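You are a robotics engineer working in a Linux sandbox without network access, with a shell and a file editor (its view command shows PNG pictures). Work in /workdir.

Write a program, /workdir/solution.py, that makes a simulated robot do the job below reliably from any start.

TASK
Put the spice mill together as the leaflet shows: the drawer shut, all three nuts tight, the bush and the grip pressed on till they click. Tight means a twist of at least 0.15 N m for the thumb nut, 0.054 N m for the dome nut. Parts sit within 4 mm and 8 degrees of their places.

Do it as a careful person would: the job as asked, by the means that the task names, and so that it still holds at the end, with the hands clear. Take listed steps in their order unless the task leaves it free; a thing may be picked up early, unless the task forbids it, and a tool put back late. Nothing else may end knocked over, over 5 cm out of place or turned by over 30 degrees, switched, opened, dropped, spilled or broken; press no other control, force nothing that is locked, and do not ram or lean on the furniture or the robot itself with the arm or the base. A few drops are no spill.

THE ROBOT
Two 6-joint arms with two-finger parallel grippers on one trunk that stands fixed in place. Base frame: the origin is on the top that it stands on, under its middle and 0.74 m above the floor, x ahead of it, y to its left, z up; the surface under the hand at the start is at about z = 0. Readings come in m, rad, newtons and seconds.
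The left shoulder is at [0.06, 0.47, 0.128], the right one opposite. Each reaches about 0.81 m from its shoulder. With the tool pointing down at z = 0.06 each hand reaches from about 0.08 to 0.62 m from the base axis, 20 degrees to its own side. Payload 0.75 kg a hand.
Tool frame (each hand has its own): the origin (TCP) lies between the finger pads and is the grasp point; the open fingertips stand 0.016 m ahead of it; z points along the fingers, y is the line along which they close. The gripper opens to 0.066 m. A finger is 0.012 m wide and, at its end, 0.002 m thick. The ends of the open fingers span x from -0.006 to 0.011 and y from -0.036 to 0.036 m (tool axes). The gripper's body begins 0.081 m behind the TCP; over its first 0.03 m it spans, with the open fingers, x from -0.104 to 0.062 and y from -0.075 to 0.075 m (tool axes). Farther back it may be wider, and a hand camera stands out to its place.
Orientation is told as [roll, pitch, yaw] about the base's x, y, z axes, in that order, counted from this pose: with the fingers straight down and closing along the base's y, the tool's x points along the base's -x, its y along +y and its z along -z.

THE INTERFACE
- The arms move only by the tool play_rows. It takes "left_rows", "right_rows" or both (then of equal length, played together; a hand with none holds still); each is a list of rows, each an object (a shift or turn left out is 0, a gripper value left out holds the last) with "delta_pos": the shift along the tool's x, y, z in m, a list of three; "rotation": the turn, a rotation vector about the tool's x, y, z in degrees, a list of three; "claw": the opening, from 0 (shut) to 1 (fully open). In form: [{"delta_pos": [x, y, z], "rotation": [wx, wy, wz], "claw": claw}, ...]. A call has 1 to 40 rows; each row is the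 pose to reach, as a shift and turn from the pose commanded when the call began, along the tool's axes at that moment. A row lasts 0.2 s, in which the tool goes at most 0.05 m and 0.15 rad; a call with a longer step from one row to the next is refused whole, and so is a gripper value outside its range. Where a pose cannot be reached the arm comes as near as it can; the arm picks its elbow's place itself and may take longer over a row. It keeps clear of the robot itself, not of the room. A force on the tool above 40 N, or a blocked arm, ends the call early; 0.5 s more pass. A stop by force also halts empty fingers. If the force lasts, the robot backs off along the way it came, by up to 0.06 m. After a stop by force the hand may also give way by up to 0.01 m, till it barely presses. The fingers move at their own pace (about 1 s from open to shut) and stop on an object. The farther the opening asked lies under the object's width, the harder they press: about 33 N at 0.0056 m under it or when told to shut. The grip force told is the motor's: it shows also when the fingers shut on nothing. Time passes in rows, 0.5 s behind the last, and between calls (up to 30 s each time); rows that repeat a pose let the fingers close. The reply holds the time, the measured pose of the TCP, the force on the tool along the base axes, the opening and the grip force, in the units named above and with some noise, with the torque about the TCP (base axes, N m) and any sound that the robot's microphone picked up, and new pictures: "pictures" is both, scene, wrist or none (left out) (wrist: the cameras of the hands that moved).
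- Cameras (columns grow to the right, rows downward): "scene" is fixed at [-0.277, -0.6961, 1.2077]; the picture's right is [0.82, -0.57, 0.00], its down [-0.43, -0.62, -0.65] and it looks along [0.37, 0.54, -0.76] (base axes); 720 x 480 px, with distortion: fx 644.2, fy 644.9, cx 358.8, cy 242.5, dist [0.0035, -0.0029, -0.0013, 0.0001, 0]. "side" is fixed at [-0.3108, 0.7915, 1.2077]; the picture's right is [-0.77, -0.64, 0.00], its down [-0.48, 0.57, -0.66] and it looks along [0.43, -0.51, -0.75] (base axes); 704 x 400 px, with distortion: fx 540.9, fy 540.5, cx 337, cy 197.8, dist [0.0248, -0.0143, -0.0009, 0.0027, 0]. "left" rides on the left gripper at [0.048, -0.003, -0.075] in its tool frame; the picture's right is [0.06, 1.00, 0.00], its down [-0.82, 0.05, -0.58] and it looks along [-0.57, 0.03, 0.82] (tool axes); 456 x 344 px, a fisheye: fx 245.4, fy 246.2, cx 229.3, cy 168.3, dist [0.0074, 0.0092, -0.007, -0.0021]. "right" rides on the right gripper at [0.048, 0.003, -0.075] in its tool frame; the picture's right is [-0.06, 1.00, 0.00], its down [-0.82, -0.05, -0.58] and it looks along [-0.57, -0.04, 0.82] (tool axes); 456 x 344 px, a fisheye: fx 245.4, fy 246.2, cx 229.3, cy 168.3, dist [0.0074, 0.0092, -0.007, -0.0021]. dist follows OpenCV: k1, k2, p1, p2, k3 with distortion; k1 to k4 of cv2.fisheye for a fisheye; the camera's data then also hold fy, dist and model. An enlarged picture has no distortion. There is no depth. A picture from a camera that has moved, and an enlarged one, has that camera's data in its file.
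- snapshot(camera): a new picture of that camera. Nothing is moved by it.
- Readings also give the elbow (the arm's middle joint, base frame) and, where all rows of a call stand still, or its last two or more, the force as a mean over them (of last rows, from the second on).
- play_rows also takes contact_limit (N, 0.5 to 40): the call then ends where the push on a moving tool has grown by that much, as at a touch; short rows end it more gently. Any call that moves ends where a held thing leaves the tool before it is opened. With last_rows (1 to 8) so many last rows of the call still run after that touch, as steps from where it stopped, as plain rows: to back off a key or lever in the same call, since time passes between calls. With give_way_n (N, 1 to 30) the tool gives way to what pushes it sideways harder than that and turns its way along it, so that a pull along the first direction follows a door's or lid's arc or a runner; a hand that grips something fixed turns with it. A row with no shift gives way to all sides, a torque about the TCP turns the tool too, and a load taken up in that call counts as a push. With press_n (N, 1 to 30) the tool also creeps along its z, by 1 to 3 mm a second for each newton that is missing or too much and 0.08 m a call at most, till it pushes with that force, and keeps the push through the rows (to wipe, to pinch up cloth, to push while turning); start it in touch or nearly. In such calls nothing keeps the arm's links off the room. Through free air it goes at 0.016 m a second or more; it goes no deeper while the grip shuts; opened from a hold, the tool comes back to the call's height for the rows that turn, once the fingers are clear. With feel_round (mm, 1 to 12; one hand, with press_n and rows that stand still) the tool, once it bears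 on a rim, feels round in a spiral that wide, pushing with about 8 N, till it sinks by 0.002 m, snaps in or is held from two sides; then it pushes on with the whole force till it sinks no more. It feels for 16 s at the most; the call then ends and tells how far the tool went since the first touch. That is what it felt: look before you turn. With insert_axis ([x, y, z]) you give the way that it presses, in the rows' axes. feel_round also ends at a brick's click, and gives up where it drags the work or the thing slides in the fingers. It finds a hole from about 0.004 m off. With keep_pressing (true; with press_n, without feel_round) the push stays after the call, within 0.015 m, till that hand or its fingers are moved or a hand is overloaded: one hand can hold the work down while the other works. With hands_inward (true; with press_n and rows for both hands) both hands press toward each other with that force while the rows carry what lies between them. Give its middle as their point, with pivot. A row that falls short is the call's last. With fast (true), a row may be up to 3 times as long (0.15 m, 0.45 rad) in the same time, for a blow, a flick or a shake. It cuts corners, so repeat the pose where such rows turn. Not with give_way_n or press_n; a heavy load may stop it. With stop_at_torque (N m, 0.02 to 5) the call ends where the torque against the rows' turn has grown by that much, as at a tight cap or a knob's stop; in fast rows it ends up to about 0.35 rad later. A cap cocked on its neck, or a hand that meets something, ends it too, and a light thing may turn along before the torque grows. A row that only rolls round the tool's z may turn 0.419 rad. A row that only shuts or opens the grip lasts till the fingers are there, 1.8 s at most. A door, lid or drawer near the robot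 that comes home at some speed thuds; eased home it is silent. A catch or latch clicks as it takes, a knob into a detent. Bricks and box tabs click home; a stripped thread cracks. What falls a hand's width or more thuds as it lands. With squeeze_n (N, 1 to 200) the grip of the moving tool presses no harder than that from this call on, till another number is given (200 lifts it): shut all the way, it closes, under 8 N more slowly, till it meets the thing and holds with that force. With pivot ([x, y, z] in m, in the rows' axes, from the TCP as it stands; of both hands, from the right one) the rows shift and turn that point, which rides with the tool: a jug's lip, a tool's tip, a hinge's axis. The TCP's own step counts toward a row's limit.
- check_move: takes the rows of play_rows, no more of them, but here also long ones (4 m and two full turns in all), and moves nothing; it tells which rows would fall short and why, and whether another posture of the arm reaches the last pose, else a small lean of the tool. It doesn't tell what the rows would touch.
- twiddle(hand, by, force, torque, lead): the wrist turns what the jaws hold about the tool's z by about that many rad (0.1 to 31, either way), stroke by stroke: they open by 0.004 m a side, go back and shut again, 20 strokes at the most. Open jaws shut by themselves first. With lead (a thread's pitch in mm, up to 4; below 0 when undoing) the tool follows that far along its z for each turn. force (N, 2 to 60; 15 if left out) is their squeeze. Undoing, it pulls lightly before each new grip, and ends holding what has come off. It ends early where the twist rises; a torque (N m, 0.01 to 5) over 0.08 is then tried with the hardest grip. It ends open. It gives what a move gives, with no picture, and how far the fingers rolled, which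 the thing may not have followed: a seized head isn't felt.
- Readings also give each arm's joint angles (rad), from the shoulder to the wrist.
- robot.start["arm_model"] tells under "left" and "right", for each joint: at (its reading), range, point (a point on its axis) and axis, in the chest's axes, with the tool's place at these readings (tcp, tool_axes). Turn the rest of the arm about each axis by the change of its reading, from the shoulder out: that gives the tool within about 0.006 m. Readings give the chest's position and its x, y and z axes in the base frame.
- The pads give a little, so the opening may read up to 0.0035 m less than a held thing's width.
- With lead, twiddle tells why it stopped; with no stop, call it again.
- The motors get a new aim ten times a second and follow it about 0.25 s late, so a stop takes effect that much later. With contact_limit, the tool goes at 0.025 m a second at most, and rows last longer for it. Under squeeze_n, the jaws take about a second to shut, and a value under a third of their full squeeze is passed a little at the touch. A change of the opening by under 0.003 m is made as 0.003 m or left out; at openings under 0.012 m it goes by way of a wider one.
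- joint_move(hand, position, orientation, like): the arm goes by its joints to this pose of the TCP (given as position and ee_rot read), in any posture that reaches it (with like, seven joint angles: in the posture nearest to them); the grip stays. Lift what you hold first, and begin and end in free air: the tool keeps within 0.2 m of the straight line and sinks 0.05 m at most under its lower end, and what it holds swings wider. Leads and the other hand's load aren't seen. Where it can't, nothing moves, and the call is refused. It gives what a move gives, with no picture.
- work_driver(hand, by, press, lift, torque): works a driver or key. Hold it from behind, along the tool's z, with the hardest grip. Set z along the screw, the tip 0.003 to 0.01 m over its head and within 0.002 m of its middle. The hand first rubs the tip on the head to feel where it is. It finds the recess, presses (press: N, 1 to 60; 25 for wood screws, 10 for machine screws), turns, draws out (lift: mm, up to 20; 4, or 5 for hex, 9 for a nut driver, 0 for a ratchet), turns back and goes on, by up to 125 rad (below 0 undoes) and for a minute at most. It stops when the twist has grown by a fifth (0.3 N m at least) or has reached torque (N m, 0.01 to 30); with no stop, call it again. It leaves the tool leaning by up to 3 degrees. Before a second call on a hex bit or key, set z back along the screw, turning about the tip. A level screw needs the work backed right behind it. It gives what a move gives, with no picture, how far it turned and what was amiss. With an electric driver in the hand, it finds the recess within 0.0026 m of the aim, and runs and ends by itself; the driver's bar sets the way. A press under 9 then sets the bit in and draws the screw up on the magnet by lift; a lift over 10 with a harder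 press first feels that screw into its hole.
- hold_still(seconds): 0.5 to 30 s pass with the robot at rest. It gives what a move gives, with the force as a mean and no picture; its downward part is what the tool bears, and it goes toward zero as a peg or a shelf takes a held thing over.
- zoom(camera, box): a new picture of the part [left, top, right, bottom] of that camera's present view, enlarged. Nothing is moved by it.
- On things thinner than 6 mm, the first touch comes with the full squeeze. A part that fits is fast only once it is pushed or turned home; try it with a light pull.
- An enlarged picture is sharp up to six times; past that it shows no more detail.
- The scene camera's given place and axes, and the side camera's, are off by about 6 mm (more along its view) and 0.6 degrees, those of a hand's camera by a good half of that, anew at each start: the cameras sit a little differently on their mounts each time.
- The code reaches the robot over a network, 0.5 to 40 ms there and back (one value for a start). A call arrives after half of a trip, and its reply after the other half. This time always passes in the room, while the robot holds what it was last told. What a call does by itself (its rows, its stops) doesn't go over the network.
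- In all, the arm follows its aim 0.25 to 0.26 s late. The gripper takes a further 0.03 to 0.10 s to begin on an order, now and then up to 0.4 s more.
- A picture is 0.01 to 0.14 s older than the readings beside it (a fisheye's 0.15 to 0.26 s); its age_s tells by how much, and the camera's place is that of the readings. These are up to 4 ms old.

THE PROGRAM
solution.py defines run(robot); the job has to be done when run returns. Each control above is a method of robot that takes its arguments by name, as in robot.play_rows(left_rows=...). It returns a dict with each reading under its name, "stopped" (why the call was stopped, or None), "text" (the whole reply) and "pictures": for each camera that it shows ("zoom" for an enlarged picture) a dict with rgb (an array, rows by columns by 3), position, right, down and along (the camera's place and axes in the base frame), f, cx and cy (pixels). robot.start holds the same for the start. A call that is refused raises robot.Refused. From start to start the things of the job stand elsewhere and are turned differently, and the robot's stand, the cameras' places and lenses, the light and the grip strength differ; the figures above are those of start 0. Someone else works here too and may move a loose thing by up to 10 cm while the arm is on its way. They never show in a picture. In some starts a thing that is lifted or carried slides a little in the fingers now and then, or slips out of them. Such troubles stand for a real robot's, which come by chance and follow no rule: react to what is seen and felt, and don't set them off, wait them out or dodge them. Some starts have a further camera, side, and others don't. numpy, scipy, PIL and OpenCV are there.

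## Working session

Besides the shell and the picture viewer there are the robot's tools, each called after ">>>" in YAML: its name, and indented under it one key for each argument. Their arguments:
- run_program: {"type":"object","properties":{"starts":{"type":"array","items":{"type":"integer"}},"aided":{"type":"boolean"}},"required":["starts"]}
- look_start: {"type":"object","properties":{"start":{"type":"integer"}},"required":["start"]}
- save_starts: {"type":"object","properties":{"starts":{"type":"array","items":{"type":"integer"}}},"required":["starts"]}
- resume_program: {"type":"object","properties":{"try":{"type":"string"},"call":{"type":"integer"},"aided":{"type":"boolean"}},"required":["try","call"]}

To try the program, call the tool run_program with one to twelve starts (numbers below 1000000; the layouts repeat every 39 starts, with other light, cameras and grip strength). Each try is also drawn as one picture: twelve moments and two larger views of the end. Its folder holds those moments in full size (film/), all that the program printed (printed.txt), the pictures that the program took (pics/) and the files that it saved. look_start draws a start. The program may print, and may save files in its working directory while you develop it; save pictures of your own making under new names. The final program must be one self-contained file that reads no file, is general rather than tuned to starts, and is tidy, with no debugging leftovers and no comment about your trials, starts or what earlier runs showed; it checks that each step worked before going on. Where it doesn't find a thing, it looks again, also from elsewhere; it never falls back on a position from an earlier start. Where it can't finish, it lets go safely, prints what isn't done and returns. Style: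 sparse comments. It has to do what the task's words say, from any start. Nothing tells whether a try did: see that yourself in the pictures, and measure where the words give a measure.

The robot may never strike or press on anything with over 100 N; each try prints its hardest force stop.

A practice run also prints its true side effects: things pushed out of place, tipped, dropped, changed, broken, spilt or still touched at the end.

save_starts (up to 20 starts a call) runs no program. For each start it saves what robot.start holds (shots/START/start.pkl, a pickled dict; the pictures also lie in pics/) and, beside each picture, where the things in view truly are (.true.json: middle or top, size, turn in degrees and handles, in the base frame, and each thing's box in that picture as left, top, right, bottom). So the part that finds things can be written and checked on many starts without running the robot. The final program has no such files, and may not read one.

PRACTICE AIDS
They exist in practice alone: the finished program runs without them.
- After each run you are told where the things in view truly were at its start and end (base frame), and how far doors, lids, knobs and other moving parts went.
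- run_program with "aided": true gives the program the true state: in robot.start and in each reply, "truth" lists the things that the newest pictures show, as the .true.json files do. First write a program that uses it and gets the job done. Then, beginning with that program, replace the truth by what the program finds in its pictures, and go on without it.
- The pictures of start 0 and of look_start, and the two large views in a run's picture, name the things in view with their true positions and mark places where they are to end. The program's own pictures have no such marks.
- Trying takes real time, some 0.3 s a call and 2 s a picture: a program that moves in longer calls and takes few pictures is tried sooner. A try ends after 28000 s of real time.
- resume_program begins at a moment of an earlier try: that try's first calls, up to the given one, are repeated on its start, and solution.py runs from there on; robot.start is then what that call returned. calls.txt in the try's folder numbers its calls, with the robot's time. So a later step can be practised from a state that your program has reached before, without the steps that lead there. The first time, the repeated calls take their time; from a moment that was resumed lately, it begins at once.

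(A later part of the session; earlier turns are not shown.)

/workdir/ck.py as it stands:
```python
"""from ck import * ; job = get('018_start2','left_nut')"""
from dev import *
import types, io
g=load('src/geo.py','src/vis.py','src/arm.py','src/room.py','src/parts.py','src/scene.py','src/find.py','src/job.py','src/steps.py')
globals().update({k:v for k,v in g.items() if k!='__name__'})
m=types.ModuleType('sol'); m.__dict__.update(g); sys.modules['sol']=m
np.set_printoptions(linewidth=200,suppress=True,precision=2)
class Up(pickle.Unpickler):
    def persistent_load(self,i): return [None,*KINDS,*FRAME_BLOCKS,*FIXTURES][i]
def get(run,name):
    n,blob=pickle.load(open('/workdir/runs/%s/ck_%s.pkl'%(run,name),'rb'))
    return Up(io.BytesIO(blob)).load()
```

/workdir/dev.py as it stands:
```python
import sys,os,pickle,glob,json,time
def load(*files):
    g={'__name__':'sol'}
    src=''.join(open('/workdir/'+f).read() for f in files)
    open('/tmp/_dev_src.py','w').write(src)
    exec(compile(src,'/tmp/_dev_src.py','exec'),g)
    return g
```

```bash
cd /workdir; cat src/steps.py; cat exp/dev.py exp/log.py exp/truth.py; cat build.sh
```

```text
# ---------------------------------------------------------------- the job

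STROKE = 2.5
AXIS = PAD * EZ
SWEEP = [Block(45, None, (185, 280)), Block(122, None, (275, 350)), Block(60, None, (350, 450))]
SHUT = shift(-0.05, 0, 0.012)


def upright(z, y=0.0):
    return [shift(0, y * MM, z * MM) @ t for t in turns(24)]


def lifted(T, mm):
    return shift(z=mm * MM) @ T


def at(T, p):
    return pose(T[:3, :3], p)


class Job(Hands):
    def loose(self, kind):
        return [p for p in self.parts if p.kind is kind and not p.fitted]

    def fitted(self, kind):
        return next(p for p in self.parts if p.kind is kind and p.fitted)

    @property
    def tip(self):
        return apply(self.fitted(SPINDLE).T, (0, 0, LENGTH))

    def bring(self, kind, seat):
        part = min(self.loose(kind), key=lambda p: norm(p.middle - 5 * seat.poses[0][:3, 3]))
        for _ in range(12):
            thing, way, final = self.plan(part, seat)
            self.take(way.arm, thing, way.grasp, way.start)
            if final:
                self.hover(way.arm, seat, way.goal)
                return way.arm, way.goal
            self.lay(way.arm, way.goal)
        raise Trouble('no way to take the %s to its place' % kind.name)

    def leave(self, arm, goal, height=0.06):
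        part = arm.held
        part.fitted = True
        self.release(arm, height)
        part.T = goal

    def over_spindle(self, arm, goal, play, depth, mm):
        self.sight_spindle(arm, self.fitted(SPINDLE), play)
        self.enter(arm, at(goal, self.tip), depth, mm, 2.0)

    def drawer(self):
        """Slides the drawer more than half in, its nose dipping to the floor of the slot."""
        arm, goal = self.bring(DRAWER, Seat([shift(-0.033) @ SHUT], 61, -EX))
        for y, z, dip in ((0, 1.3, 1.2), (0, 1.3, 2.5), (2, 1.3, 1.5), (-2, 1.3, 1.5), (0, 3, 1.5)):
            lane = shift(0, y * MM, z * MM) @ goal @ pose(ry(dip * DEG))
            outside = shift(-0.061, 0, 0.002) @ lane
            self.poise(arm, outside, 0.7, 0.7, (0.086, 0, 0))
            self.feed(arm, shift(-0.061) @ lane, EZ, 0, 2)
            if self.feed(arm, lane, -EX, push=6) < 0.004:
                return self.leave(arm, at(goal, [self.place(arm.held)[0, 3], *goal[1:3, 3]]))
            arm.go(arm.line(outside @ arm.grasp), speed=0.4, rest=2)
            self.check_hold(arm)
        arm.go(arm.line(shift(-0.005, 0, 0.02) @ arm.T), speed=0.4)
        raise Trouble('the drawer does not go in')

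    def shut_drawer(self):
        drawer = self.fitted(DRAWER)
        blocks = self.obstacles([drawer])
        ways = [(self.cost(arm, [T @ G for S in (drawer.T, SHUT) for T in (S, lifted(S, 55))], 0.032, blocks) + extra, arm, G)
                for arm in self.arms for G, extra in DRAWER.grasps]
        cost, arm, G = min(ways, key=first)
        if cost == math.inf:
            raise Trouble('no way to shut the drawer')
        self.park(self.other(arm))
        self.travel(arm, arm.solve(lifted(drawer.T, 55) @ G), claw=OPEN)
        drawer.T = shift(self.sight_drawer(arm)) @ SHUT
        if not self.pinch(arm, drawer, G):
            raise Trouble('the fingers missed the knob')
        self.feed(arm, SHUT, -EX, -0.004, 12, 0.012)
        self.leave(arm, shift(self.place(drawer)[0, 3] - SHUT[0, 3]) @ SHUT, 0.07)
        arm.claw(OPEN)
        if self.sight_drawer(arm) < -0.002:
            raise Trouble('the drawer is not shut')

    def sight_drawer(self, arm):
        """How far the drawer is from shut."""
        drawer = self.fitted(DRAWER)
        front, C = [DRAWER.shape[0], DRAWER.shape[3]], inv(arm.camera)
        view, others = arm.zoom(apply(drawer.T, [(-0.028, -0.03, 0), (0, 0.03, 0.04)]), 0.01), self.bodies(arm, HEART, drawer)
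        T, _, score = max((fit(view, front, C @ shift(x * MM) @ drawer.T, others, (3, 1, 0.5), (0.5, 0.5, 1), np.eye(3)) for x in (-6, -3, 0, 3)),
                          key=lambda f: f[2])
        say('  drawer', score, six(offset(drawer.T, arm.camera @ T)), ((arm.camera @ T)[0, 3] - SHUT[0, 3]) * 1000)
        return (arm.camera @ T)[0, 3] - SHUT[0, 3]

    def spindle(self):
        arm, goal = self.bring(SPINDLE, Seat(upright(56), 40))
        goal = self.sight_frame(arm, HEART) @ goal
        arm.go(arm.line(lifted(goal, 45) @ arm.grasp), speed=0.5)
        self.enter(arm, lifted(goal, 17), 8)
        self.home(arm, goal, 0.002)
        self.leave(arm, goal)

    def ring(self):
        arm, goal = self.bring(RING, Seat(upright(88), 105))
        goal = self.sight_frame(arm, HEART) @ goal
        self.over_spindle(arm, goal, 20, 12, 2)
        self.enter(arm, lifted(goal, 6.5), 4)
        self.home(arm, goal, 0.002)
        self.leave(arm, goal, 0.12)

    def hopper(self):
        arm, goal = self.bring(HOPPER, Seat(upright(94.5), 99))
        goal = self.sight_frame(arm, HEART) @ goal
        self.over_spindle(arm, goal, 20, 12, 3)
        self.enter(arm, lifted(goal, 12.3), 6)
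        self.home(arm, goal, 0.002)
        self.leave(arm, goal)

    def bridge(self):
        arm, goal = self.bring(BRIDGE, Seat([shift(z=0.1323) @ pose(rz(a * DEG)) for a in (90, -90)], 61))
        goal = self.sight_frame(arm, (0, 0, 0.12)) @ goal
        self.over_spindle(arm, goal, 20, 12, 1)
        self.enter(arm, lifted(goal, 19.1), 7, 0.4, np.array([1, 1, 0.4]))
        self.home(arm, goal, 0.002)
        self.fitted(SPINDLE).T = shift(z=0.056)
        self.leave(arm, goal, 0.075)

    def start_nut(self, arm, goal, height):
        """Sets the held nut on its thread with the wrist wound back, gives it a first turn and tries it with a light pull."""
        turned = (goal @ pose(rz((arm.wound + STROKE) * k / 4)) for k in (4, 3, 2, 1))
        goal = next((T for T in turned for q in [arm.solve(lifted(T, height + 20) @ arm.grasp)] if q is not None and q[2] > BEND + 0.25), goal)
        arm.go(arm.line(lifted(goal, height + 15) @ arm.grasp), speed=1.0)
        self.poise(arm, lifted(goal, height + 3), 0.4, 0.7)
        self.feed(arm, goal, EZ, 0, 3, 0.004)
        arm.roll(STROKE - arm.wound, squeeze_n=10, stop_at_torque=0.1)
        arm.send([arm.aim], squeeze_n=200, rest=2)
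        low = arm.T[2, 3]
        arm.push(14 * EZ, AXIS)
        say('  pull', (arm.T[2, 3] - low) * 1000, arm.force, (self.place(arm.held)[2, 3] - goal[2, 3]) * 1000)
        if arm.T[2, 3] - low > 0.003:
            raise Trouble('the %s has not caught its thread' % arm.held.kind.name)
        arm.relax()
        arm.held.T, arm.held.fitted = goal, True
        self.nut = arm, arm.held
        arm.held = None
        arm.claw(self.nut[1].kind.width + 0.008)

    def screw(self, floor, squeeze, twist):
        """Runs the newest nut down and tightens it, the fingertips staying so high (mm) over its seat."""
        arm, nut = self.nut
        wide, total = nut.kind.width + 0.008, 0.0
        for k in range(16):
            tips = apply(nut.T, (0, 0, (floor + max(0, 4 - 0.8 * k)) * MM))
            leaning = (pose(attitude(arm.heading(tips), lean * DEG), tips) @ shift(*-AXIS) for lean in range(15))
            T = next(T for T in leaning for q in [arm.solve(T)] if q is not None and q[2] > BEND + 0.32)
            if norm(arm.error(T, AXIS)[0]) > 0.02:
                self.travel(arm, next(q for a in range(15) for q in [arm.solve(shift(*tips + 0.03 * EZ) @ pose(attitude(arm.heading(tips), a * DEG)) @ shift(*-AXIS))]
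                                      if q is not None and q[2] > BEND + 0.3), claw=wide)
                arm.go(arm.line(T), speed=0.4)
            arm.roll(-STROKE - arm.wound, claw=wide)
            T = T @ pose(rz(arm.wound))
            if norm(arm.error(T, AXIS)[0]) > 0.0016:
                arm.settle(T, AXIS, 0.8, 1.5, 0.008 * EZ)
            going = arm.roll(STROKE - arm.wound, 2.8 if k < 4 else 1.4, claw=0, squeeze_n=10, stop_at_torque=0.08)
            total += arm.wound + STROKE
            if not going:
                arm.roll(-arm.wound, claw=wide)
                arm.settle(T @ pose(rz(arm.wound + STROKE)), AXIS, 1.2, 2, 0.008 * EZ)
                if not arm.roll(1.0, 0.35, claw=0, squeeze_n=squeeze, stop_at_torque=twist):
                    say('  tight after', total / 2 / math.pi, arm.stopped)
                    return
        raise Trouble('the %s does not get tight' % nut.kind.name)

    def let_go(self):
        arm, nut = self.nut
        arm.relax()
        arm.claw(nut.kind.width + 0.008)
        self.rise(arm, 0.06)

    def thumb_nut(self):
        y = min(POSTS, key=lambda y: sum(p.T[1, 3] * y > 0 for p in self.parts if p.kind is THUMB_NUT and p.fitted))
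        arm, goal = self.bring(THUMB_NUT, Seat(upright(140.4, y), 12))
        self.start_nut(arm, self.sight_frame(arm, goal[:3, 3]) @ goal, 11)

    def tighten_thumb_nut(self):
        self.screw(4.6, 30, 0.25)
        self.let_go()

    def bush(self):
        arm, goal = self.bring(BUSH, Seat(upright(135), 59))
        goal = self.sight_frame(arm, (0, 0, 0.12)) @ goal
        self.over_spindle(arm, goal, 8, 26, 0.4)
        self.enter(arm, lifted(goal, 7.2), 4)
        self.home(arm, goal, 0.0005)
        self.fitted(SPINDLE).T = shift(z=0.056)
        self.leave(arm, goal)

    def press_bush(self):
        if not self.press(self.fitted(BUSH), 0.016, 1):
            raise Trouble('the bush does not click')

    def on_spindle(self, arm, goal):
        """Centres the goal on the spindle as the camera sees it, and notes how the square is turned."""
        spindle = self.fitted(SPINDLE)
        spindle.T = shift(z=0.056)
        view = self.sight_spindle(arm, spindle, 3)
        self.square = self.square + flats(view, inv(arm.camera) @ shift(*apply(spindle.T, (0, 0, 0.127))))
        return at(goal, [*self.tip[:2], goal[2, 3]])

    def washer(self, kind, z):
        arm, goal = self.bring(kind, Seat(upright(z), 194 - z))
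        goal = self.on_spindle(arm, goal)
        self.enter(arm, lifted(goal, 193 - z), 16, 0.4, 2.0)
        self.home(arm, goal, 0)
        self.leave(arm, goal)

    def spacer(self):
        self.washer(SPACER, 151)

    def collar(self):
        self.washer(COLLAR, 162)

    def crank(self):
        arm, goal = self.bring(CRANK, Seat([pose(rz(self.square.argmax() * DEG), (0, 0, 0.171)) @ t for t in turns(4)], 23))
        goal = self.on_spindle(arm, goal)
        goal = goal @ pose(rz(wrap(self.square.argmax() * DEG - bearing(goal[:3, 0]), math.pi / 2)))
        self.enter(arm, lifted(goal, 22), 15, 0.4, 1.0, 10)
        self.home(arm, goal, 0)
        self.leave(arm, at(pose(rz(bearing(self.place(arm.held)[:3, 0]))), goal[:3, 3]))

    def bar_crank(self, helper):
        """Puts the helper's shut fingers in the crank's way; tells the bearing at which the crank comes to rest."""
        crank, blocks, stops = bearing(self.fitted(CRANK).T[:3, 0]), self.blocks(helper) + SWEEP, []
        for swing, skew, lean in itertools.product(range(-75, 76, 15), (0, -25, 25), (60, 70, 80)):
            a = helper.heading(HEART) + math.pi + swing * DEG
            if abs(wrap(a - crank)) > 30 * DEG:
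                T = pinch(rz(a) @ [80, 0, 0] + [0, 0, 172], attitude(a + math.pi + skew * DEG, lean * DEG), 10)
                stops.append((self.cost(helper, [T, T @ shift(z=-0.04)], 0, blocks) + abs(skew) / 25, a, T))
        cost, a, T = min(stops, key=first)
        if cost == math.inf:
            raise Trouble('no way to hold the crank')
        self.travel(helper, helper.solve(T @ shift(z=-0.04)), claw=0)
        helper.go(helper.line(T), speed=0.5)
        helper.settle(T, PAD, 2, 3)
        return a + 10 * DEG

    def wind(self, arm, angle):
        """Turns the spindle clockwise by the dome nut."""
        while angle > 2 * DEG:
            arm.roll(-STROKE - arm.wound, claw=DOME_NUT.width + 0.008)
            start = arm.wound
            arm.roll(min(angle, 2 * STROKE), 1.0, claw=0, squeeze_n=10, rest=1)
            angle -= arm.wound - start

    def dome_nut(self):
        arm, goal = self.bring(DOME_NUT, Seat(upright(183), 10))
        goal = self.on_spindle(arm, goal)
        self.rest = self.bar_crank(self.other(arm))
        self.start_nut(arm, goal, 10)

    def tighten_dome_nut(self):
        arm, crank = self.nut[0], self.fitted(CRANK)
        helper = self.other(arm)
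        if norm(helper.T[:2, 3]) > 0.12:
            self.rest = self.bar_crank(helper)
        self.screw(2, 12, 0.1)
        crank.T = at(pose(rz(self.rest)), crank.T[:3, 3])
        helper.go(helper.line(helper.T @ shift(z=-0.04)), speed=0.5)
        self.park(helper)
        self.wind(arm, (self.rest + math.pi / 2) % (2 * math.pi))
        crank.T = at(pose(rz(-math.pi / 2)), crank.T[:3, 3])
        self.let_go()

    def sight_pin(self, arm):
        crank = self.fitted(CRANK)
        view = arm.zoom(apply(crank.T, crank.kind.points), 0.01)
        C, others = inv(arm.camera), self.bodies(arm, HEART, crank)
        guesses = sorted((crank.T @ pose(rz(a * DEG)) for a in range(-12, 13, 3)), key=lambda T: -coarse(view, CRANK.shape, C @ T, others, 6)[1])
        T, _, score = max((fit(view, CRANK.shape, C @ T, others, (1, 1, 0.5), (0.5, 0.5, 5), T[:3, :3]) for T in guesses[:2]), key=lambda f: f[2])
        say('  pin', score, six(offset(crank.T, arm.camera @ T)))
        crank.T = arm.camera @ T
        return apply(crank.T, (0.0803, 0, 0.008))

    def grip(self):
        arm, goal = self.bring(GRIP, Seat(upright(180, -80.3), 16))
        goal = at(goal, self.sight_pin(arm))
        self.enter(arm, lifted(goal, 16), 8, 0.4, 1.5)
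        self.home(arm, lifted(goal, 1), 0)
        self.leave(arm, self.place(arm.held))

    def press_grip(self):
        if not self.press(self.fitted(GRIP), 0, 5):
            raise Trouble('the grip does not click')

    STEPS = ['drawer', 'shut_drawer', 'spindle', 'ring', 'hopper', 'bridge', 'thumb_nut', 'tighten_thumb_nut', 'thumb_nut', 'tighten_thumb_nut',
             'bush', 'press_bush', 'spacer', 'collar', 'crank', 'dome_nut', 'tighten_dome_nut', 'grip', 'press_grip']

    def attempt(self, step):
        for left in range(6, -1, -1):
            try:
                return step()
            except Trouble as trouble:
                say('TROUBLE', trouble)
                if not left:
                    raise
                self.recover()


@hook(Finder, 'identify')
def _(old, self, arm, P, least):
    p = old(self, arm, P, least)
    say('  blob', P.mean(0)[:2] * 1000, *([p.kind.name, p.middle * 1000] if p else []))
    return p
@hook(Finder, 'look')
def _(old, self, arm, least):
    old(self, arm, least); say('  look', arm.side, [k.name[:3] for k in self.missing()])
@hook(Hands, 'check_hold')
def _(old, self, arm, *a, **k):
    G0 = arm.grasp
    s = old(self, arm, *a, **k)
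    say('  hold', s, 'open', arm.opening * 1000, six(offset(inv(G0), inv(arm.grasp))))
    return s
@hook(Hands, 'plan')
def _(old, self, part, *a, **k):
    t = time.process_time(); p = old(self, part, *a, **k)
    w = p[1]; say('  plan', p[0].kind.name, '%.1fs' % (time.process_time() - t), w.arm.side, 'final' if p[2] else 'relay', w.cost, w.start[:2, 3] * 1000, w.goal[:2, 3] * 1000, 'lean', [round(math.degrees(math.acos(min(1, -(T @ w.grasp)[2, 2])))) for T in (w.start, w.goal)])
    return p
@hook(Hands, 'feed')
def _(old, self, arm, goal, *a, **k):
    n = ROBOT[0].n; d = old(self, arm, goal, *a, **k)
    say('  feed', ROBOT[0].n - n, 'left', d * 1000, six(offset(goal, self.place(arm.held))), 'F', arm.force)
    return d
@hook(Hands, 'enter')
def _(old, self, arm, mouth, *a, **k):
    say('  enter', mouth[:3, 3] * 1000)
    return old(self, arm, mouth, *a, **k)
@hook(Scene, 'sight_frame')
def _(old, self, arm, p):
    T = old(self, arm, p); say('  frame', list(FITS.values())[-1][4], (apply(T, p) - p) * 1000, six(offset(np.eye(4), T))[3:]); return T
@hook(Scene, 'sight_spindle')
def _(old, self, arm, *a):
    s = old(self, arm, *a); say('  tip', list(FITS.values())[-1][4], self.tip * 1000, self.square.argmax(), [t['yaw'] % 90 for t in ROBOT[0].truth if t['name'] == 'grinding spindle']); return s
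@hook(Hands, 'release')
def _(old, self, arm, *a, **k):
    part = arm.held; old(self, arm, *a, **k)
    v = arm.zoom([part.middle], 0.07)
    FITS[(v.pic['n'], 0)] = (v.pic, part.kind.shape, inv(arm.camera) @ part.T, self.bodies(arm, part.middle, part), 0, None, None)
    true_of(self, v.pic, part.kind, part.middle); say('       mine', part.middle * 1000)
@hook(Arm, 'roll')
def _(old, self, *a, **k):
    ok = old(self, *a, **k)
    if 'squeeze_n' in k: say('  roll', ok, self.wound, 'M', self.torque[2], 'F', self.force, 'tip', apply(self.T, PAD * [0, 0, 1]) * 1000, self.opening * 1000)
    return ok
@hook(Job, 'let_go')
def _(old, self):
    old(self); peek(self, self.nut[0], self.nut[1].T, self.nut[1].kind)
@hook(Hands, 'press')
def _(old, self, part, *a):
    ok = old(self, part, *a); peek(self, min(self.arms, key=lambda a: norm(a.T[:2, 3])), part.T, part.kind); return ok
@hook(Arm, 'take')
def _(old, self, reply):
    old(self, reply)
    if getattr(self, 'carrying', None) and reply[self.side + '_gripper_force'] < 8: say('  SLACK', reply[self.side + '_gripper_force'], self.opening * 1000, self.T[:3, 3] * 1000)
def true_of(self, pic, kind, near):
    for t in pic['truth'] or []:
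        if TRUE_NAMES.get(t['name'], [0])[0] is kind and norm(apply(inv(self.W), t['centre']) - near) < 0.08:
            say('  TRUE', t['name'], apply(inv(self.W), t['centre']) * 1000, t['yaw'], t['tilt'], t['foot_top_z'], {k: v for k, v in t.items() if k not in ('name', 'centre', 'yaw', 'tilt', 'foot_top_z', 'size', 'box')} or '')
def peek(self, arm, goal, kind):
    v = arm.zoom([goal[:3, 3]])
    FITS[(v.pic['n'], 0)] = (v.pic, kind.shape, inv(arm.camera) @ goal, [arm.hand()], 0, None, None)
    true_of(self, v.pic, kind, goal[:3, 3])
def run(robot):
    ROBOT[0] = robot = Proxy(robot)
    try:
        if RESUME:
            job = restore(RESUME[0]); begin = int(RESUME[1])
        else:
            job = Job(robot); begin = 0
            job.settle_in()
            m = inv(job.origin)[:3, 3]; job.W = shift(round((m[0] - 0.035) / 0.05) * 0.05 + 0.035, round(m[1] / 0.05) * 0.05)
            say('mill', job.W[:2, 3], six(offset(job.W, inv(job.origin))), [max(a.misfits) for a in job.arms])
            job.survey()
            for p in true_parts(robot.start.get('truth') or [], job.W):
                d = min([norm(p.middle - q.middle) for q in job.parts if q.kind is p.kind] or [1])
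                if d > 0.006: say('MISPLACED', p.kind.name, d)
        for i, name in list(enumerate(Job.STEPS))[begin:]:
            checkpoint(job, '%d' % i, name)
            job.attempt(getattr(job, name))
            if name == LAST: break
        for arm in job.arms: job.park(arm)
        checkpoint(job, 'end', 'DONE')
    except Exception:
        say('FAILED', traceback.format_exc()[-700:])
    dump()


import pickle, time, sys, types, traceback, base64, zlib, io
LOG, FITS, NOTE = [], {}, ['']
class Proxy:
    def __init__(self, robot, n=0):
        self.r, self.n, self.start, self.Refused, self.truth, self.t = robot, n, robot.start, robot.Refused, None, robot.start['t']
    def __getattr__(self, name):
        def call(**k):
            out = getattr(self.r, name)(**k)
            self.n += 1
            self.t = out.get('t', self.t)
            if out.get('truth'): self.truth = out['truth']
            for p in (out.get('pictures') or {}).values():
                p['n'], p['truth'] = self.n, out.get('truth')
            if out.get('stopped'): say('STOP', name, out['stopped'])
            for line in out['text'].split('\n'):
                if 'sound' in line or 'heard' in line: say('   ', line)
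            LOG.append(dict(tag='call', n=self.n, name=name, text=out['text'], args={a: b for a, b in k.items() if 'rows' not in a}))
            return out
        return call
ROBOT = [None]
def say(*a):
    with np.printoptions(precision=2, suppress=True, linewidth=200):
        line = '%d ' % ROBOT[0].n + ' '.join(('%.2f' % x if isinstance(x, float) else str(x)) for x in a)
    with open('trace.txt', 'a') as f: f.write(line + '\n')
def six(d): return np.r_[d[:3] / MM, d[3:] / DEG]
def hook(cls, name):
    def deco(f):
        old = getattr(cls, name)
        setattr(cls, name, lambda *a, **k: f(old, *a, **k))
    return deco
@hook(Arm, 'send')
def _(old, self, aims, *a, **k):
    before = self.read.copy()
    ok = old(self, aims, *a, **k)
    LOG.append(dict(tag='move', n=ROBOT[0].n, side=self.side, before=before, read=self.read.copy(), sent=self.sent.copy(), t=ROBOT[0].t, f=self.force, tq=self.torque, opening=self.opening,
                    stopped=self.stopped, zero=self.zero.copy(), T=self.T, held=self.held and (self.held.kind.name, self.T @ inv(self.grasp))))
    return ok
@hook(Arm, 'settle')
def _(old, self, T, point=PAD, *a, **k):
    n, e0 = ROBOT[0].n, self.error(T, point)[0] / MM
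    ok = old(self, T, point, *a, **k)
    say('  settle', ok, ROBOT[0].n - n, e0, '->', six(np.r_[self.error(T, point)]))
    return ok
@hook(Arm, 'calibrate')
def _(old, self, nominal):
    self.misfits = old(self, nominal)
    return self.misfits
@hook(View, '__init__')
def _(old, self, pic):
    old(self, pic); self.pic = pic
_refine = refine
def refine(view, shape, T, prior, others=(), *a, **k):
    out = _refine(view, shape, T, prior, others, *a, **k)
    key = (view.pic['n'], id(shape) if not k.get('only') else 0)
    if key not in FITS or out[2] > FITS[key][4] :
        FITS[key] = (view.pic, shape, out[0], others, out[2], prior, T)
    return out
_mod = types.ModuleType('sol'); sys.modules['sol'] = _mod
def register():
    for k, v in list(globals().items()):
        if isinstance(v, type) and v.__module__ == globals().get('__name__'):
            v.__module__ = 'sol'; setattr(_mod, k, v)
def shared():
    return [ROBOT[0], *KINDS, *FRAME_BLOCKS, *FIXTURES]
class Pk(pickle.Pickler):
    def persistent_id(self, o):
        return next((i for i, s in enumerate(self.S) if o is s), None) if isinstance(o, (Proxy, Kind, Block)) else None
class Up(pickle.Unpickler):
    def persistent_load(self, i): return shared()[i]
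def checkpoint(job, name, title=''):
    register()
    for a in job.arms: a.wide.maps = {}; a.wide.smooth = a.wide.log = None
    f = io.BytesIO(); p = Pk(f); p.S = shared(); p.dump(job)
    pickle.dump((ROBOT[0].n, f.getvalue()), open('ck_%s.pkl' % name, 'wb'))
    say('==', name, title, 't', ROBOT[0].t)
def restore(path):
    register()
    n, blob = pickle.load(open(path, 'rb'))
    ROBOT[0].n = n
    return Up(io.BytesIO(blob)).load()
def dump():
    register()
    pickle.dump(LOG, open('log.pkl', 'wb'))
    pickle.dump(FITS, open('fits.pkl', 'wb'))
TRUE_NAMES = {'mill drawer': (DRAWER, -0.0288), 'grinding spindle': (SPINDLE, 0), 'grinding ring': (RING, 0), 'brass hopper': (HOPPER, 0), 'mill bridge': (BRIDGE, 0),
              'thumb nut': (THUMB_NUT, 0), 'nylon bush': (BUSH, 0), 'spacer': (SPACER, 0), 'notched collar': (COLLAR, 0), 'mill crank': (CRANK, -0.039),
              'dome nut': (DOME_NUT, 0), 'crank grip': (GRIP, 0), 'spindle block': (WOOD, 0)}


def true_mill(things):
    m = next(m for key, m in MILLS if any(norm(np.array(t['centre']) - key) < 0.003 for t in things if t['name'] == 'mill drawer'))
    return shift(round((m[0] - 0.035) / 0.05) * 0.05 + 0.035, round(m[1] / 0.05) * 0.05)
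def true_parts(things, W):
    out = []
    for t in things:
        if t['name'] in TRUE_NAMES:
            kind, dx = TRUE_NAMES[t['name']]
            yaw = t['yaw'] + {DRAWER: 90, SPINDLE: -90, GRIP: 180}.get(kind, 0)
            out.append(Part(kind, inv(W) @ pose(rz(yaw * DEG), [*t['centre'][:2], 0]) @ shift(dx) @ kind.rest))
    return out
def true_survey(job):
    things = ROBOT[0].start['truth']
    job.W = true_mill(things)
    job.parts = true_parts(things, job.W)
    job.fixed.append(Block((0, 200), (-260, 260), (0, 320), T=shift(0.2) @ pose(ry(33 * DEG))))
    for t in things:
        if t['name'] == 'leaflet': job.fixed[-1] = Block((0, 200), (-215, 215), (0, 305), T=inv(job.W) @ pose(rz((t['yaw'] + 90) * DEG), [*t['centre'][:2], 0]) @ shift(-0.1) @ pose(ry(30 * DEG)))
    say('mill err', six(offset(job.W, inv(job.origin))), [(a.zero / DEG, a.misfits) for a in job.arms])
#!/bin/bash
cat "$@" > /workdir/solution.py
python3 -m py_compile /workdir/solution.py
```

View /workdir/start0/pics/000_scene.png

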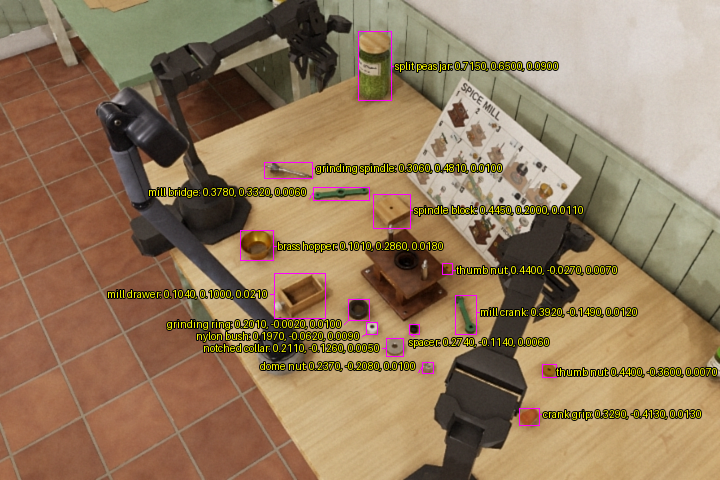

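```bash
cd /workdir; grep -h -i "heard\|sound" runs/02[5-9]*/trace.txt | sed 's/^[0-9]* *//' | sort | uniq -c; cat t40.py; grep -n "==\|press\|heard\|top\|TRUE" runs/029_start35/trace.txt | tail -50
```

```text
      1 heard: pop, snap
      6 heard: snap
      1 heard: thud
from ov import *
from scipy.optimize import least_squares
items=[]
for r,ns in (('029_start8',(281,301,317,358,387,396,421)),('029_start35',(228,242)),('029_start0',(308,315))):
    F=fits(r)
    for n in ns:
        f=[f for k,f in F.items() if k[0]==n][-1]
        items.append([r[-7:]+':%d'%n,View(f[0]),f[2],f[3][:1],f[5][0]])
def shape(p):
    ri,ro,zi,zo,Ro,Ri,H=p
    return [Lathe([(ri,0),(ro,0),(ro,zo),(Ro,H),(Ri,H),(ri,zi)])]
p=np.array([23.9,26.2,14,14.1,39.3,36.65,35.2])
for it in items:
    name,v,T,o,T0=it
    c=[]
    for ax in range(-16,17,4):
        for ay in range(-16,17,4):
            piv=shift(-0.034,0,0.029)
            U=T@piv@pose(rot(np.radians([ax,ay,0])))@inv(piv)
            U2,s=coarse(v,shape(p),U,o,12); c.append((s,pose(U[:3,:3],U2[:3,3])))
    c.sort(key=lambda x:-x[0])
    U,_,s=max((refine(v,shape(p),U,(U,info(5,6)),o,(10,6,4,3)) for _,U in c[:5]),key=lambda x:x[2])
    it[2]=U; d=offset(T,U); print(name,round(s,2),d[:3]*1000,np.degrees(d[3:]))
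def score(p,upd=False):
    t=0
    for it in items:
        U,_,s=refine(it[1],shape(p),it[2],(it[2],info(5,6)),it[3],(4,3)); t+=s
        if upd: it[2]=U
    return t/len(items)
best=score(p,True); print(best)
for step in (1,0.5,0.25):
    for rep in range(2):
        for i in range(6):
            for sg in (1,-1):
                q=p.copy(); q[i]+=sg*step; s=score(q)
                if s>best: p=q; best=score(p,True); break
        print(step,p,best)
ims=[]
for it in items:
    im=draw(it[1].pic,[(shape(p),it[2],it[3])],0.8); cv2.putText(im,it[0],(4,16),0,0.5,(255,0,0),1); ims.append(im)
    d=offset(it[4],it[2]); print(it[0],d[:3]*1000,np.degrees(d[3:]))
mont(ims[:8],'v/a.png',4,1,False)
151:295 == 6 thumb_nut t 357.40
163:326 == 7 tighten_thumb_nut t 395.40
174:354 STOP play_rows stopped in row 16 (left hand): the torque grew by the amount asked; the commanded pose is now the measured one
177:360 STOP play_rows stopped in row 4 (left hand): the torque grew by the amount asked; the commanded pose is now the measured one
179:361   tight after 5.15 stopped in row 4 (left hand): the torque grew by the amount asked; the commanded pose is now the measured one
180:365   TRUE thumb nut [ -0.  62. 147.] 129.00 0 [0.14, 0.154] 
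181:365 == 8 thumb_nut t 485.50
188:382   TRUE thumb nut [-119. -179.    7.] 144.00 0 [0.0, 0.014] 
201:408 == 9 tighten_thumb_nut t 544.20
211:430 STOP play_rows stopped in row 16 (left hand): the torque grew by the amount asked; the commanded pose is now the measured one
214:433 STOP play_rows stopped in row 5 (left hand): the torque grew by the amount asked; the commanded pose is now the measured one
216:434   tight after 5.17 stopped in row 5 (left hand): the torque grew by the amount asked; the commanded pose is now the measured one
217:438   TRUE thumb nut [ -0. -62. 147.] -144.00 0 [0.14, 0.154] 
218:438 == 10 bush t 623.40
234:481   TRUE nylon bush [ -0.  -0. 144.] 22.00 0 [0.135, 0.152] 
236:481 == 11 press_bush t 663.40
237:483   top [ 0.65 -1.03  0.87]
239:486   press 10 [-0.3  0.7 10.7] [ 1.51 -1.23 -0.07]
240:487   press 17 [-0.2  0.  12.8] [ 1.4  -1.15 -0.06]
241:488   press 24 [ 0.  -0.6 19.2] [ 1.39 -1.05 -0.28]
242:489     heard: snap
243:489   press 30 [ 1.  -3.2 26.4] [ 1.27 -0.72 -1.07]
244:492   TRUE nylon bush [ -0.  -1. 143.] 22.00 0 [0.134, 0.151] 
245:492 == 12 spacer t 672.80
257:520   TRUE spacer [  1.  -1. 157.] 81.00 0 [0.151, 0.162] 
259:520 == 13 collar t 699.70
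264:530 STOP play_rows stopped in row 4 (left hand): the held thing left the tool; the commanded pose is now the measured one
280:567   TRUE notched collar [  1.  -0. 167.] -131.00 0 [0.162, 0.171] 
282:567 == 14 crank t 758.90
289:588   TRUE mill crank [ -60. -210.   12.] 0.00 0 [0.0, 0.024] 
295:600 STOP play_rows stopped in row 4 (left hand): the held thing left the tool; the commanded pose is now the measured one
310:636   TRUE mill crank [ 22. -34. 180.] -57.00 9 [0.16, 0.2] 
312:636 == 15 dome_nut t 857.30
319:655   TRUE dome nut [-119. -149.   10.] -164.00 0 [0.0, 0.019] 
333:686 == 16 tighten_dome_nut t 927.30
345:713 STOP play_rows stopped in row 20 (left hand): the torque grew by the amount asked; the commanded pose is now the measured one
348:718 STOP play_rows stopped in row 11 (left hand): the torque grew by the amount asked; the commanded pose is now the measured one
350:719   tight after 5.31 stopped in row 11 (left hand): the torque grew by the amount asked; the commanded pose is now the measured one
353:729   TRUE dome nut [  1.  -1. 193.] -123.00 1 [0.184, 0.203] 
354:729 == 17 grip t 1038.50
366:756   TRUE crank grip [ -6. -82. 194.] -42.00 3 [0.176, 0.212] 
368:756 == 18 press_grip t 1071.30
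369:759   top [-0.86  0.97 -0.34]
371:765   press 10 [-0.6  0.6  2.8] [-0.87  1.25 -5.4 ]
372:766   press 17 [ 1.5 -5.7 11.5] [-1.39  0.79 -8.59]
373:767     heard: pop, snap
374:767   press 24 [ 1.2 -5.6 16.4] [ -3.48  -0.79 -11.3 ]
375:768     heard: snap
376:770   TRUE crank grip [ -8. -81. 193.] -44.00 3 [0.175, 0.211] 
377:771 == end DONE t 1091.90
```

```bash
cd /workdir; grep -h "pull\|tight after" runs/029*/trace.txt; grep -A32 "== 6 " runs/029_start8/trace.txt | cut -c1-170; cat t25.py | head -50
```

```text
324   pull 0.09 [ -1.5   1.5 -13.3] 3.88
361   tight after 5.15 stopped in row 4 (left hand): the torque grew by the amount asked; the commanded pose is now the measured one
406   pull 0.10 [ -0.3   0.7 -14.9] 5.03
434   tight after 5.17 stopped in row 5 (left hand): the torque grew by the amount asked; the commanded pose is now the measured one
684   pull 1.31 [ 0.5 -0.4 -4.5] 2.85
719   tight after 5.31 stopped in row 11 (left hand): the torque grew by the amount asked; the commanded pose is now the measured one
515   pull 2.74 [ -2.7   1.9 -17.5] 8.16
548   tight after 5.51 stopped in row 9 (left hand): the torque grew by the amount asked; the commanded pose is now the measured one
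598   pull 0.40 [ -0.4   2.1 -14.6] 5.40
640   tight after 5.23 stopped in row 11 (left hand): the torque grew by the amount asked; the commanded pose is now the measured one
849   pull 1.48 [-0.4  0.2 -4.9] 8.50
891   tight after 5.43 stopped in row 12 (left hand): the torque grew by the amount asked; the commanded pose is now the measured one
478 == 6 thumb_nut t 618.40
478   plan thumb nut 0.6s left final 0.01 [126.42  29.68] [ 0. 62.] lean [0, 0]
480   sight thumb nut 0.42 [-6.29  2.73 -1.55]
480 TROUBLE the thumb nut has moved
483   plan thumb nut 0.6s left final 0.01 [120.14  32.41] [ 0. 62.] lean [0, 0]
485   sight thumb nut 0.47 [-3.66  2.09 -0.27]
489   settle True 3 [-2.29 -0.14 -2.84] -> [ 0.91 -0.16 -1.72 -0.59 -0.67 -0.23]
496   settle True 6 [-1.38  2.37 -5.86] -> [ 0.21 -0.37 -1.   -0.55 -0.54 -0.24]
500   hold? 0.12 0.54 [-2.7   0.35 -1.17  0.21  0.08  0.  ]
500   hold 0.54 open 24.80 [ 2.33  0.35  1.15 -0.22 -0.62 -0.  ]
501   frame 0.62 [-0.04 -0.16 -0.03] [ 0.01  0.   -0.03]
510   settle True 6 [-0.89 -0.27 -4.27] -> [-0.15  0.45  0.47 -0.08  0.1  -0.11]
512   feed 2 left 8.22 [ 0.07  0.23  8.22 -0.2  -0.03  0.11] F [ 0.9 -0.5  6.6]
513   roll True 2.49 M 0.03 F [ 2.2 -2.2 -5.5] tip [  0.05  61.76 149.73] 25.30
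515   pull 2.74 [ -2.7   1.9 -17.5] 8.16
517 == 7 tighten_thumb_nut t 666.00
521   settle True 3 [-1.76  2.13 -8.87] -> [-0.33  0.3  -0.49  0.63 -0.64 -0.58]
522   roll True 2.49 M 0.01 F [ 4.1 -5.6 -0.4] tip [ -0.01  61.62 148.  ] 25.30
524   roll True 2.49 M 0.05 F [ 1.2 -0.5 -0.2] tip [ -1.15  61.87 149.  ] 25.30
527   settle True 2 [ 0.93 -1.15 -2.06] -> [-0.25  0.34 -0.56  1.27 -0.11 -0.61]
528   roll True 2.49 M 0.04 F [ 4.  -5.1 -0.5] tip [ -0.28  61.76 147.15] 25.30
530   roll True 2.49 M 0.05 F [ 2.1 -2.7 -0.3] tip [ -1.13  61.63 146.47] 25.30
532   roll True 2.49 M 0.00 F [ 2.5 -2.5  1.9] tip [ -1.03  61.92 146.37] 25.30
534   roll True 2.49 M 0.05 F [-0.6 -2.6 -0.1] tip [ -0.84  61.92 146.25] 25.30
543   settle True 8 [ 1.39 -0.94 -1.32] -> [-0.71 -0.31 -1.14  1.56  0.1  -0.6 ]
544 STOP play_rows stopped in row 27 (left hand): the torque grew by the amount asked; the commanded pose is now the measured one
545   roll False 2.18 M -0.01 F [ 0.9 -1.6 -1.1] tip [  0.88  61.98 145.21] 25.50
546   settle True 0 [-0.69 -0.34 -0.35] -> [-0.69 -0.34 -0.35  1.53  0.01 -1.14]
547 STOP play_rows stopped in row 9 (left hand): the torque grew by the amount asked; the commanded pose is now the measured one
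548   roll False 0.32 M -0.01 F [-0.9  0.5  0.8] tip [ -0.26  61.48 145.32] 24.80
548   tight after 5.51 stopped in row 9 (left hand): the torque grew by the amount asked; the commanded pose is now the measured one
552   TRUE thumb nut [ -0.  62. 147.] -30.00 0 [0.14, 0.154] 
552 == 8 thumb_nut t 754.30
"""offline plan over all layouts"""
from ck import *
import multiprocessing as mp
exec(open('exp/mills.py').read()); 
src=open('exp/log.py').read(); exec(src[src.index('TRUE_NAMES'):]); exec(open('exp/truth.py').read())
def truth(s):
    names={}
    for f in glob.glob('shots/%d/pics/*.true.json'%s):
        d=json.load(open(f)); d=d if isinstance(d,list) else d.get('things')
        for t in d: names[(t['name'],tuple(t['centre']))]=t
    return list(names.values())
def setup(s,seed=0):
    st=pickle.load(open('shots/%d/start.pkl'%s,'rb'))
    job=Job(types.SimpleNamespace(start=st)); things=truth(s); W=true_mill(things)
    rng=np.random.default_rng(s+seed*100)
    job.anchor(inv(W))
    for a in job.arms: a.base=inv(W)@shift(*rng.normal(0,0.005,2))
    job.parts=true_parts(things,W)
    job.fixed.append(Block((0, 200), (-260, 260), (0, 320), T=shift(0.2) @ pose(ry(33 * DEG))))
    for t in things:
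        if t['name'] == 'leaflet': job.fixed[-1] = Block((0, 200), (-215, 215), (0, 305), T=inv(W) @ pose(rz((t['yaw'] + 90) * DEG), [*t['centre'][:2], 0]) @ shift(-0.1) @ pose(ry(30 * DEG)))
    return job
SEATS=[(DRAWER, Seat([shift(-0.05, 0, 0.012)], 94, -EX)),(SPINDLE, Seat(upright(56), 40)),(RING, Seat(upright(88), 105)),(HOPPER, Seat(upright(94.5), 99)),
 (BRIDGE, Seat([shift(z=0.1323) @ pose(rz(a * DEG)) for a in (90, -90)], 61)),(THUMB_NUT, Seat(upright(141, 62), 11)),(THUMB_NUT, Seat(upright(141, -62), 11)),
 (BUSH,Seat(upright(135.4),58)),(SPACER,Seat(upright(152),42)),(COLLAR,Seat(upright(163),31)),(CRANK,Seat([shift(z=0.172)@pose(rz(a*DEG)) for a in (-120,-30,60,150)],22)),(DOME_NUT,Seat(upright(183),11)),
 (GRIP,Seat(upright(180,-80.3),16))]
def one(s):
    job=setup(s); out=[]; t0=time.process_time()
    for kind,seat in SEATS:
        part=job.loose(kind); txt=kind.name[:3]
        try:
            for k in range(6):
                p,w,final=job.plan(part,seat); p.T=w.goal
                txt+=':%s%s%.0f'%('' if p is part else '['+p.kind.name[:3]+']',w.arm.side[0].upper(),w.cost)
                if final: break
        except Trouble as e: txt+=':FAIL'; part.T=seat.poses[0]
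        part.fitted=True; out.append(txt)
        if kind is DOME_NUT: sg=1 if job.origin[1,3]<-0.01 else -1; job.fitted(CRANK).T=shift(z=0.172)@pose(rz(sg*90*DEG)); SEATS[-1][1].poses=upright(180,sg*80.3)
    return '%d %.0fs '%(s,time.process_time()-t0)+' '.join(out)
if __name__=='__main__':
    with mp.Pool(2) as P:
        for r in P.imap(one,[int(a) for a in sys.argv[1:]] or range(39)): print(r,flush=True)
```

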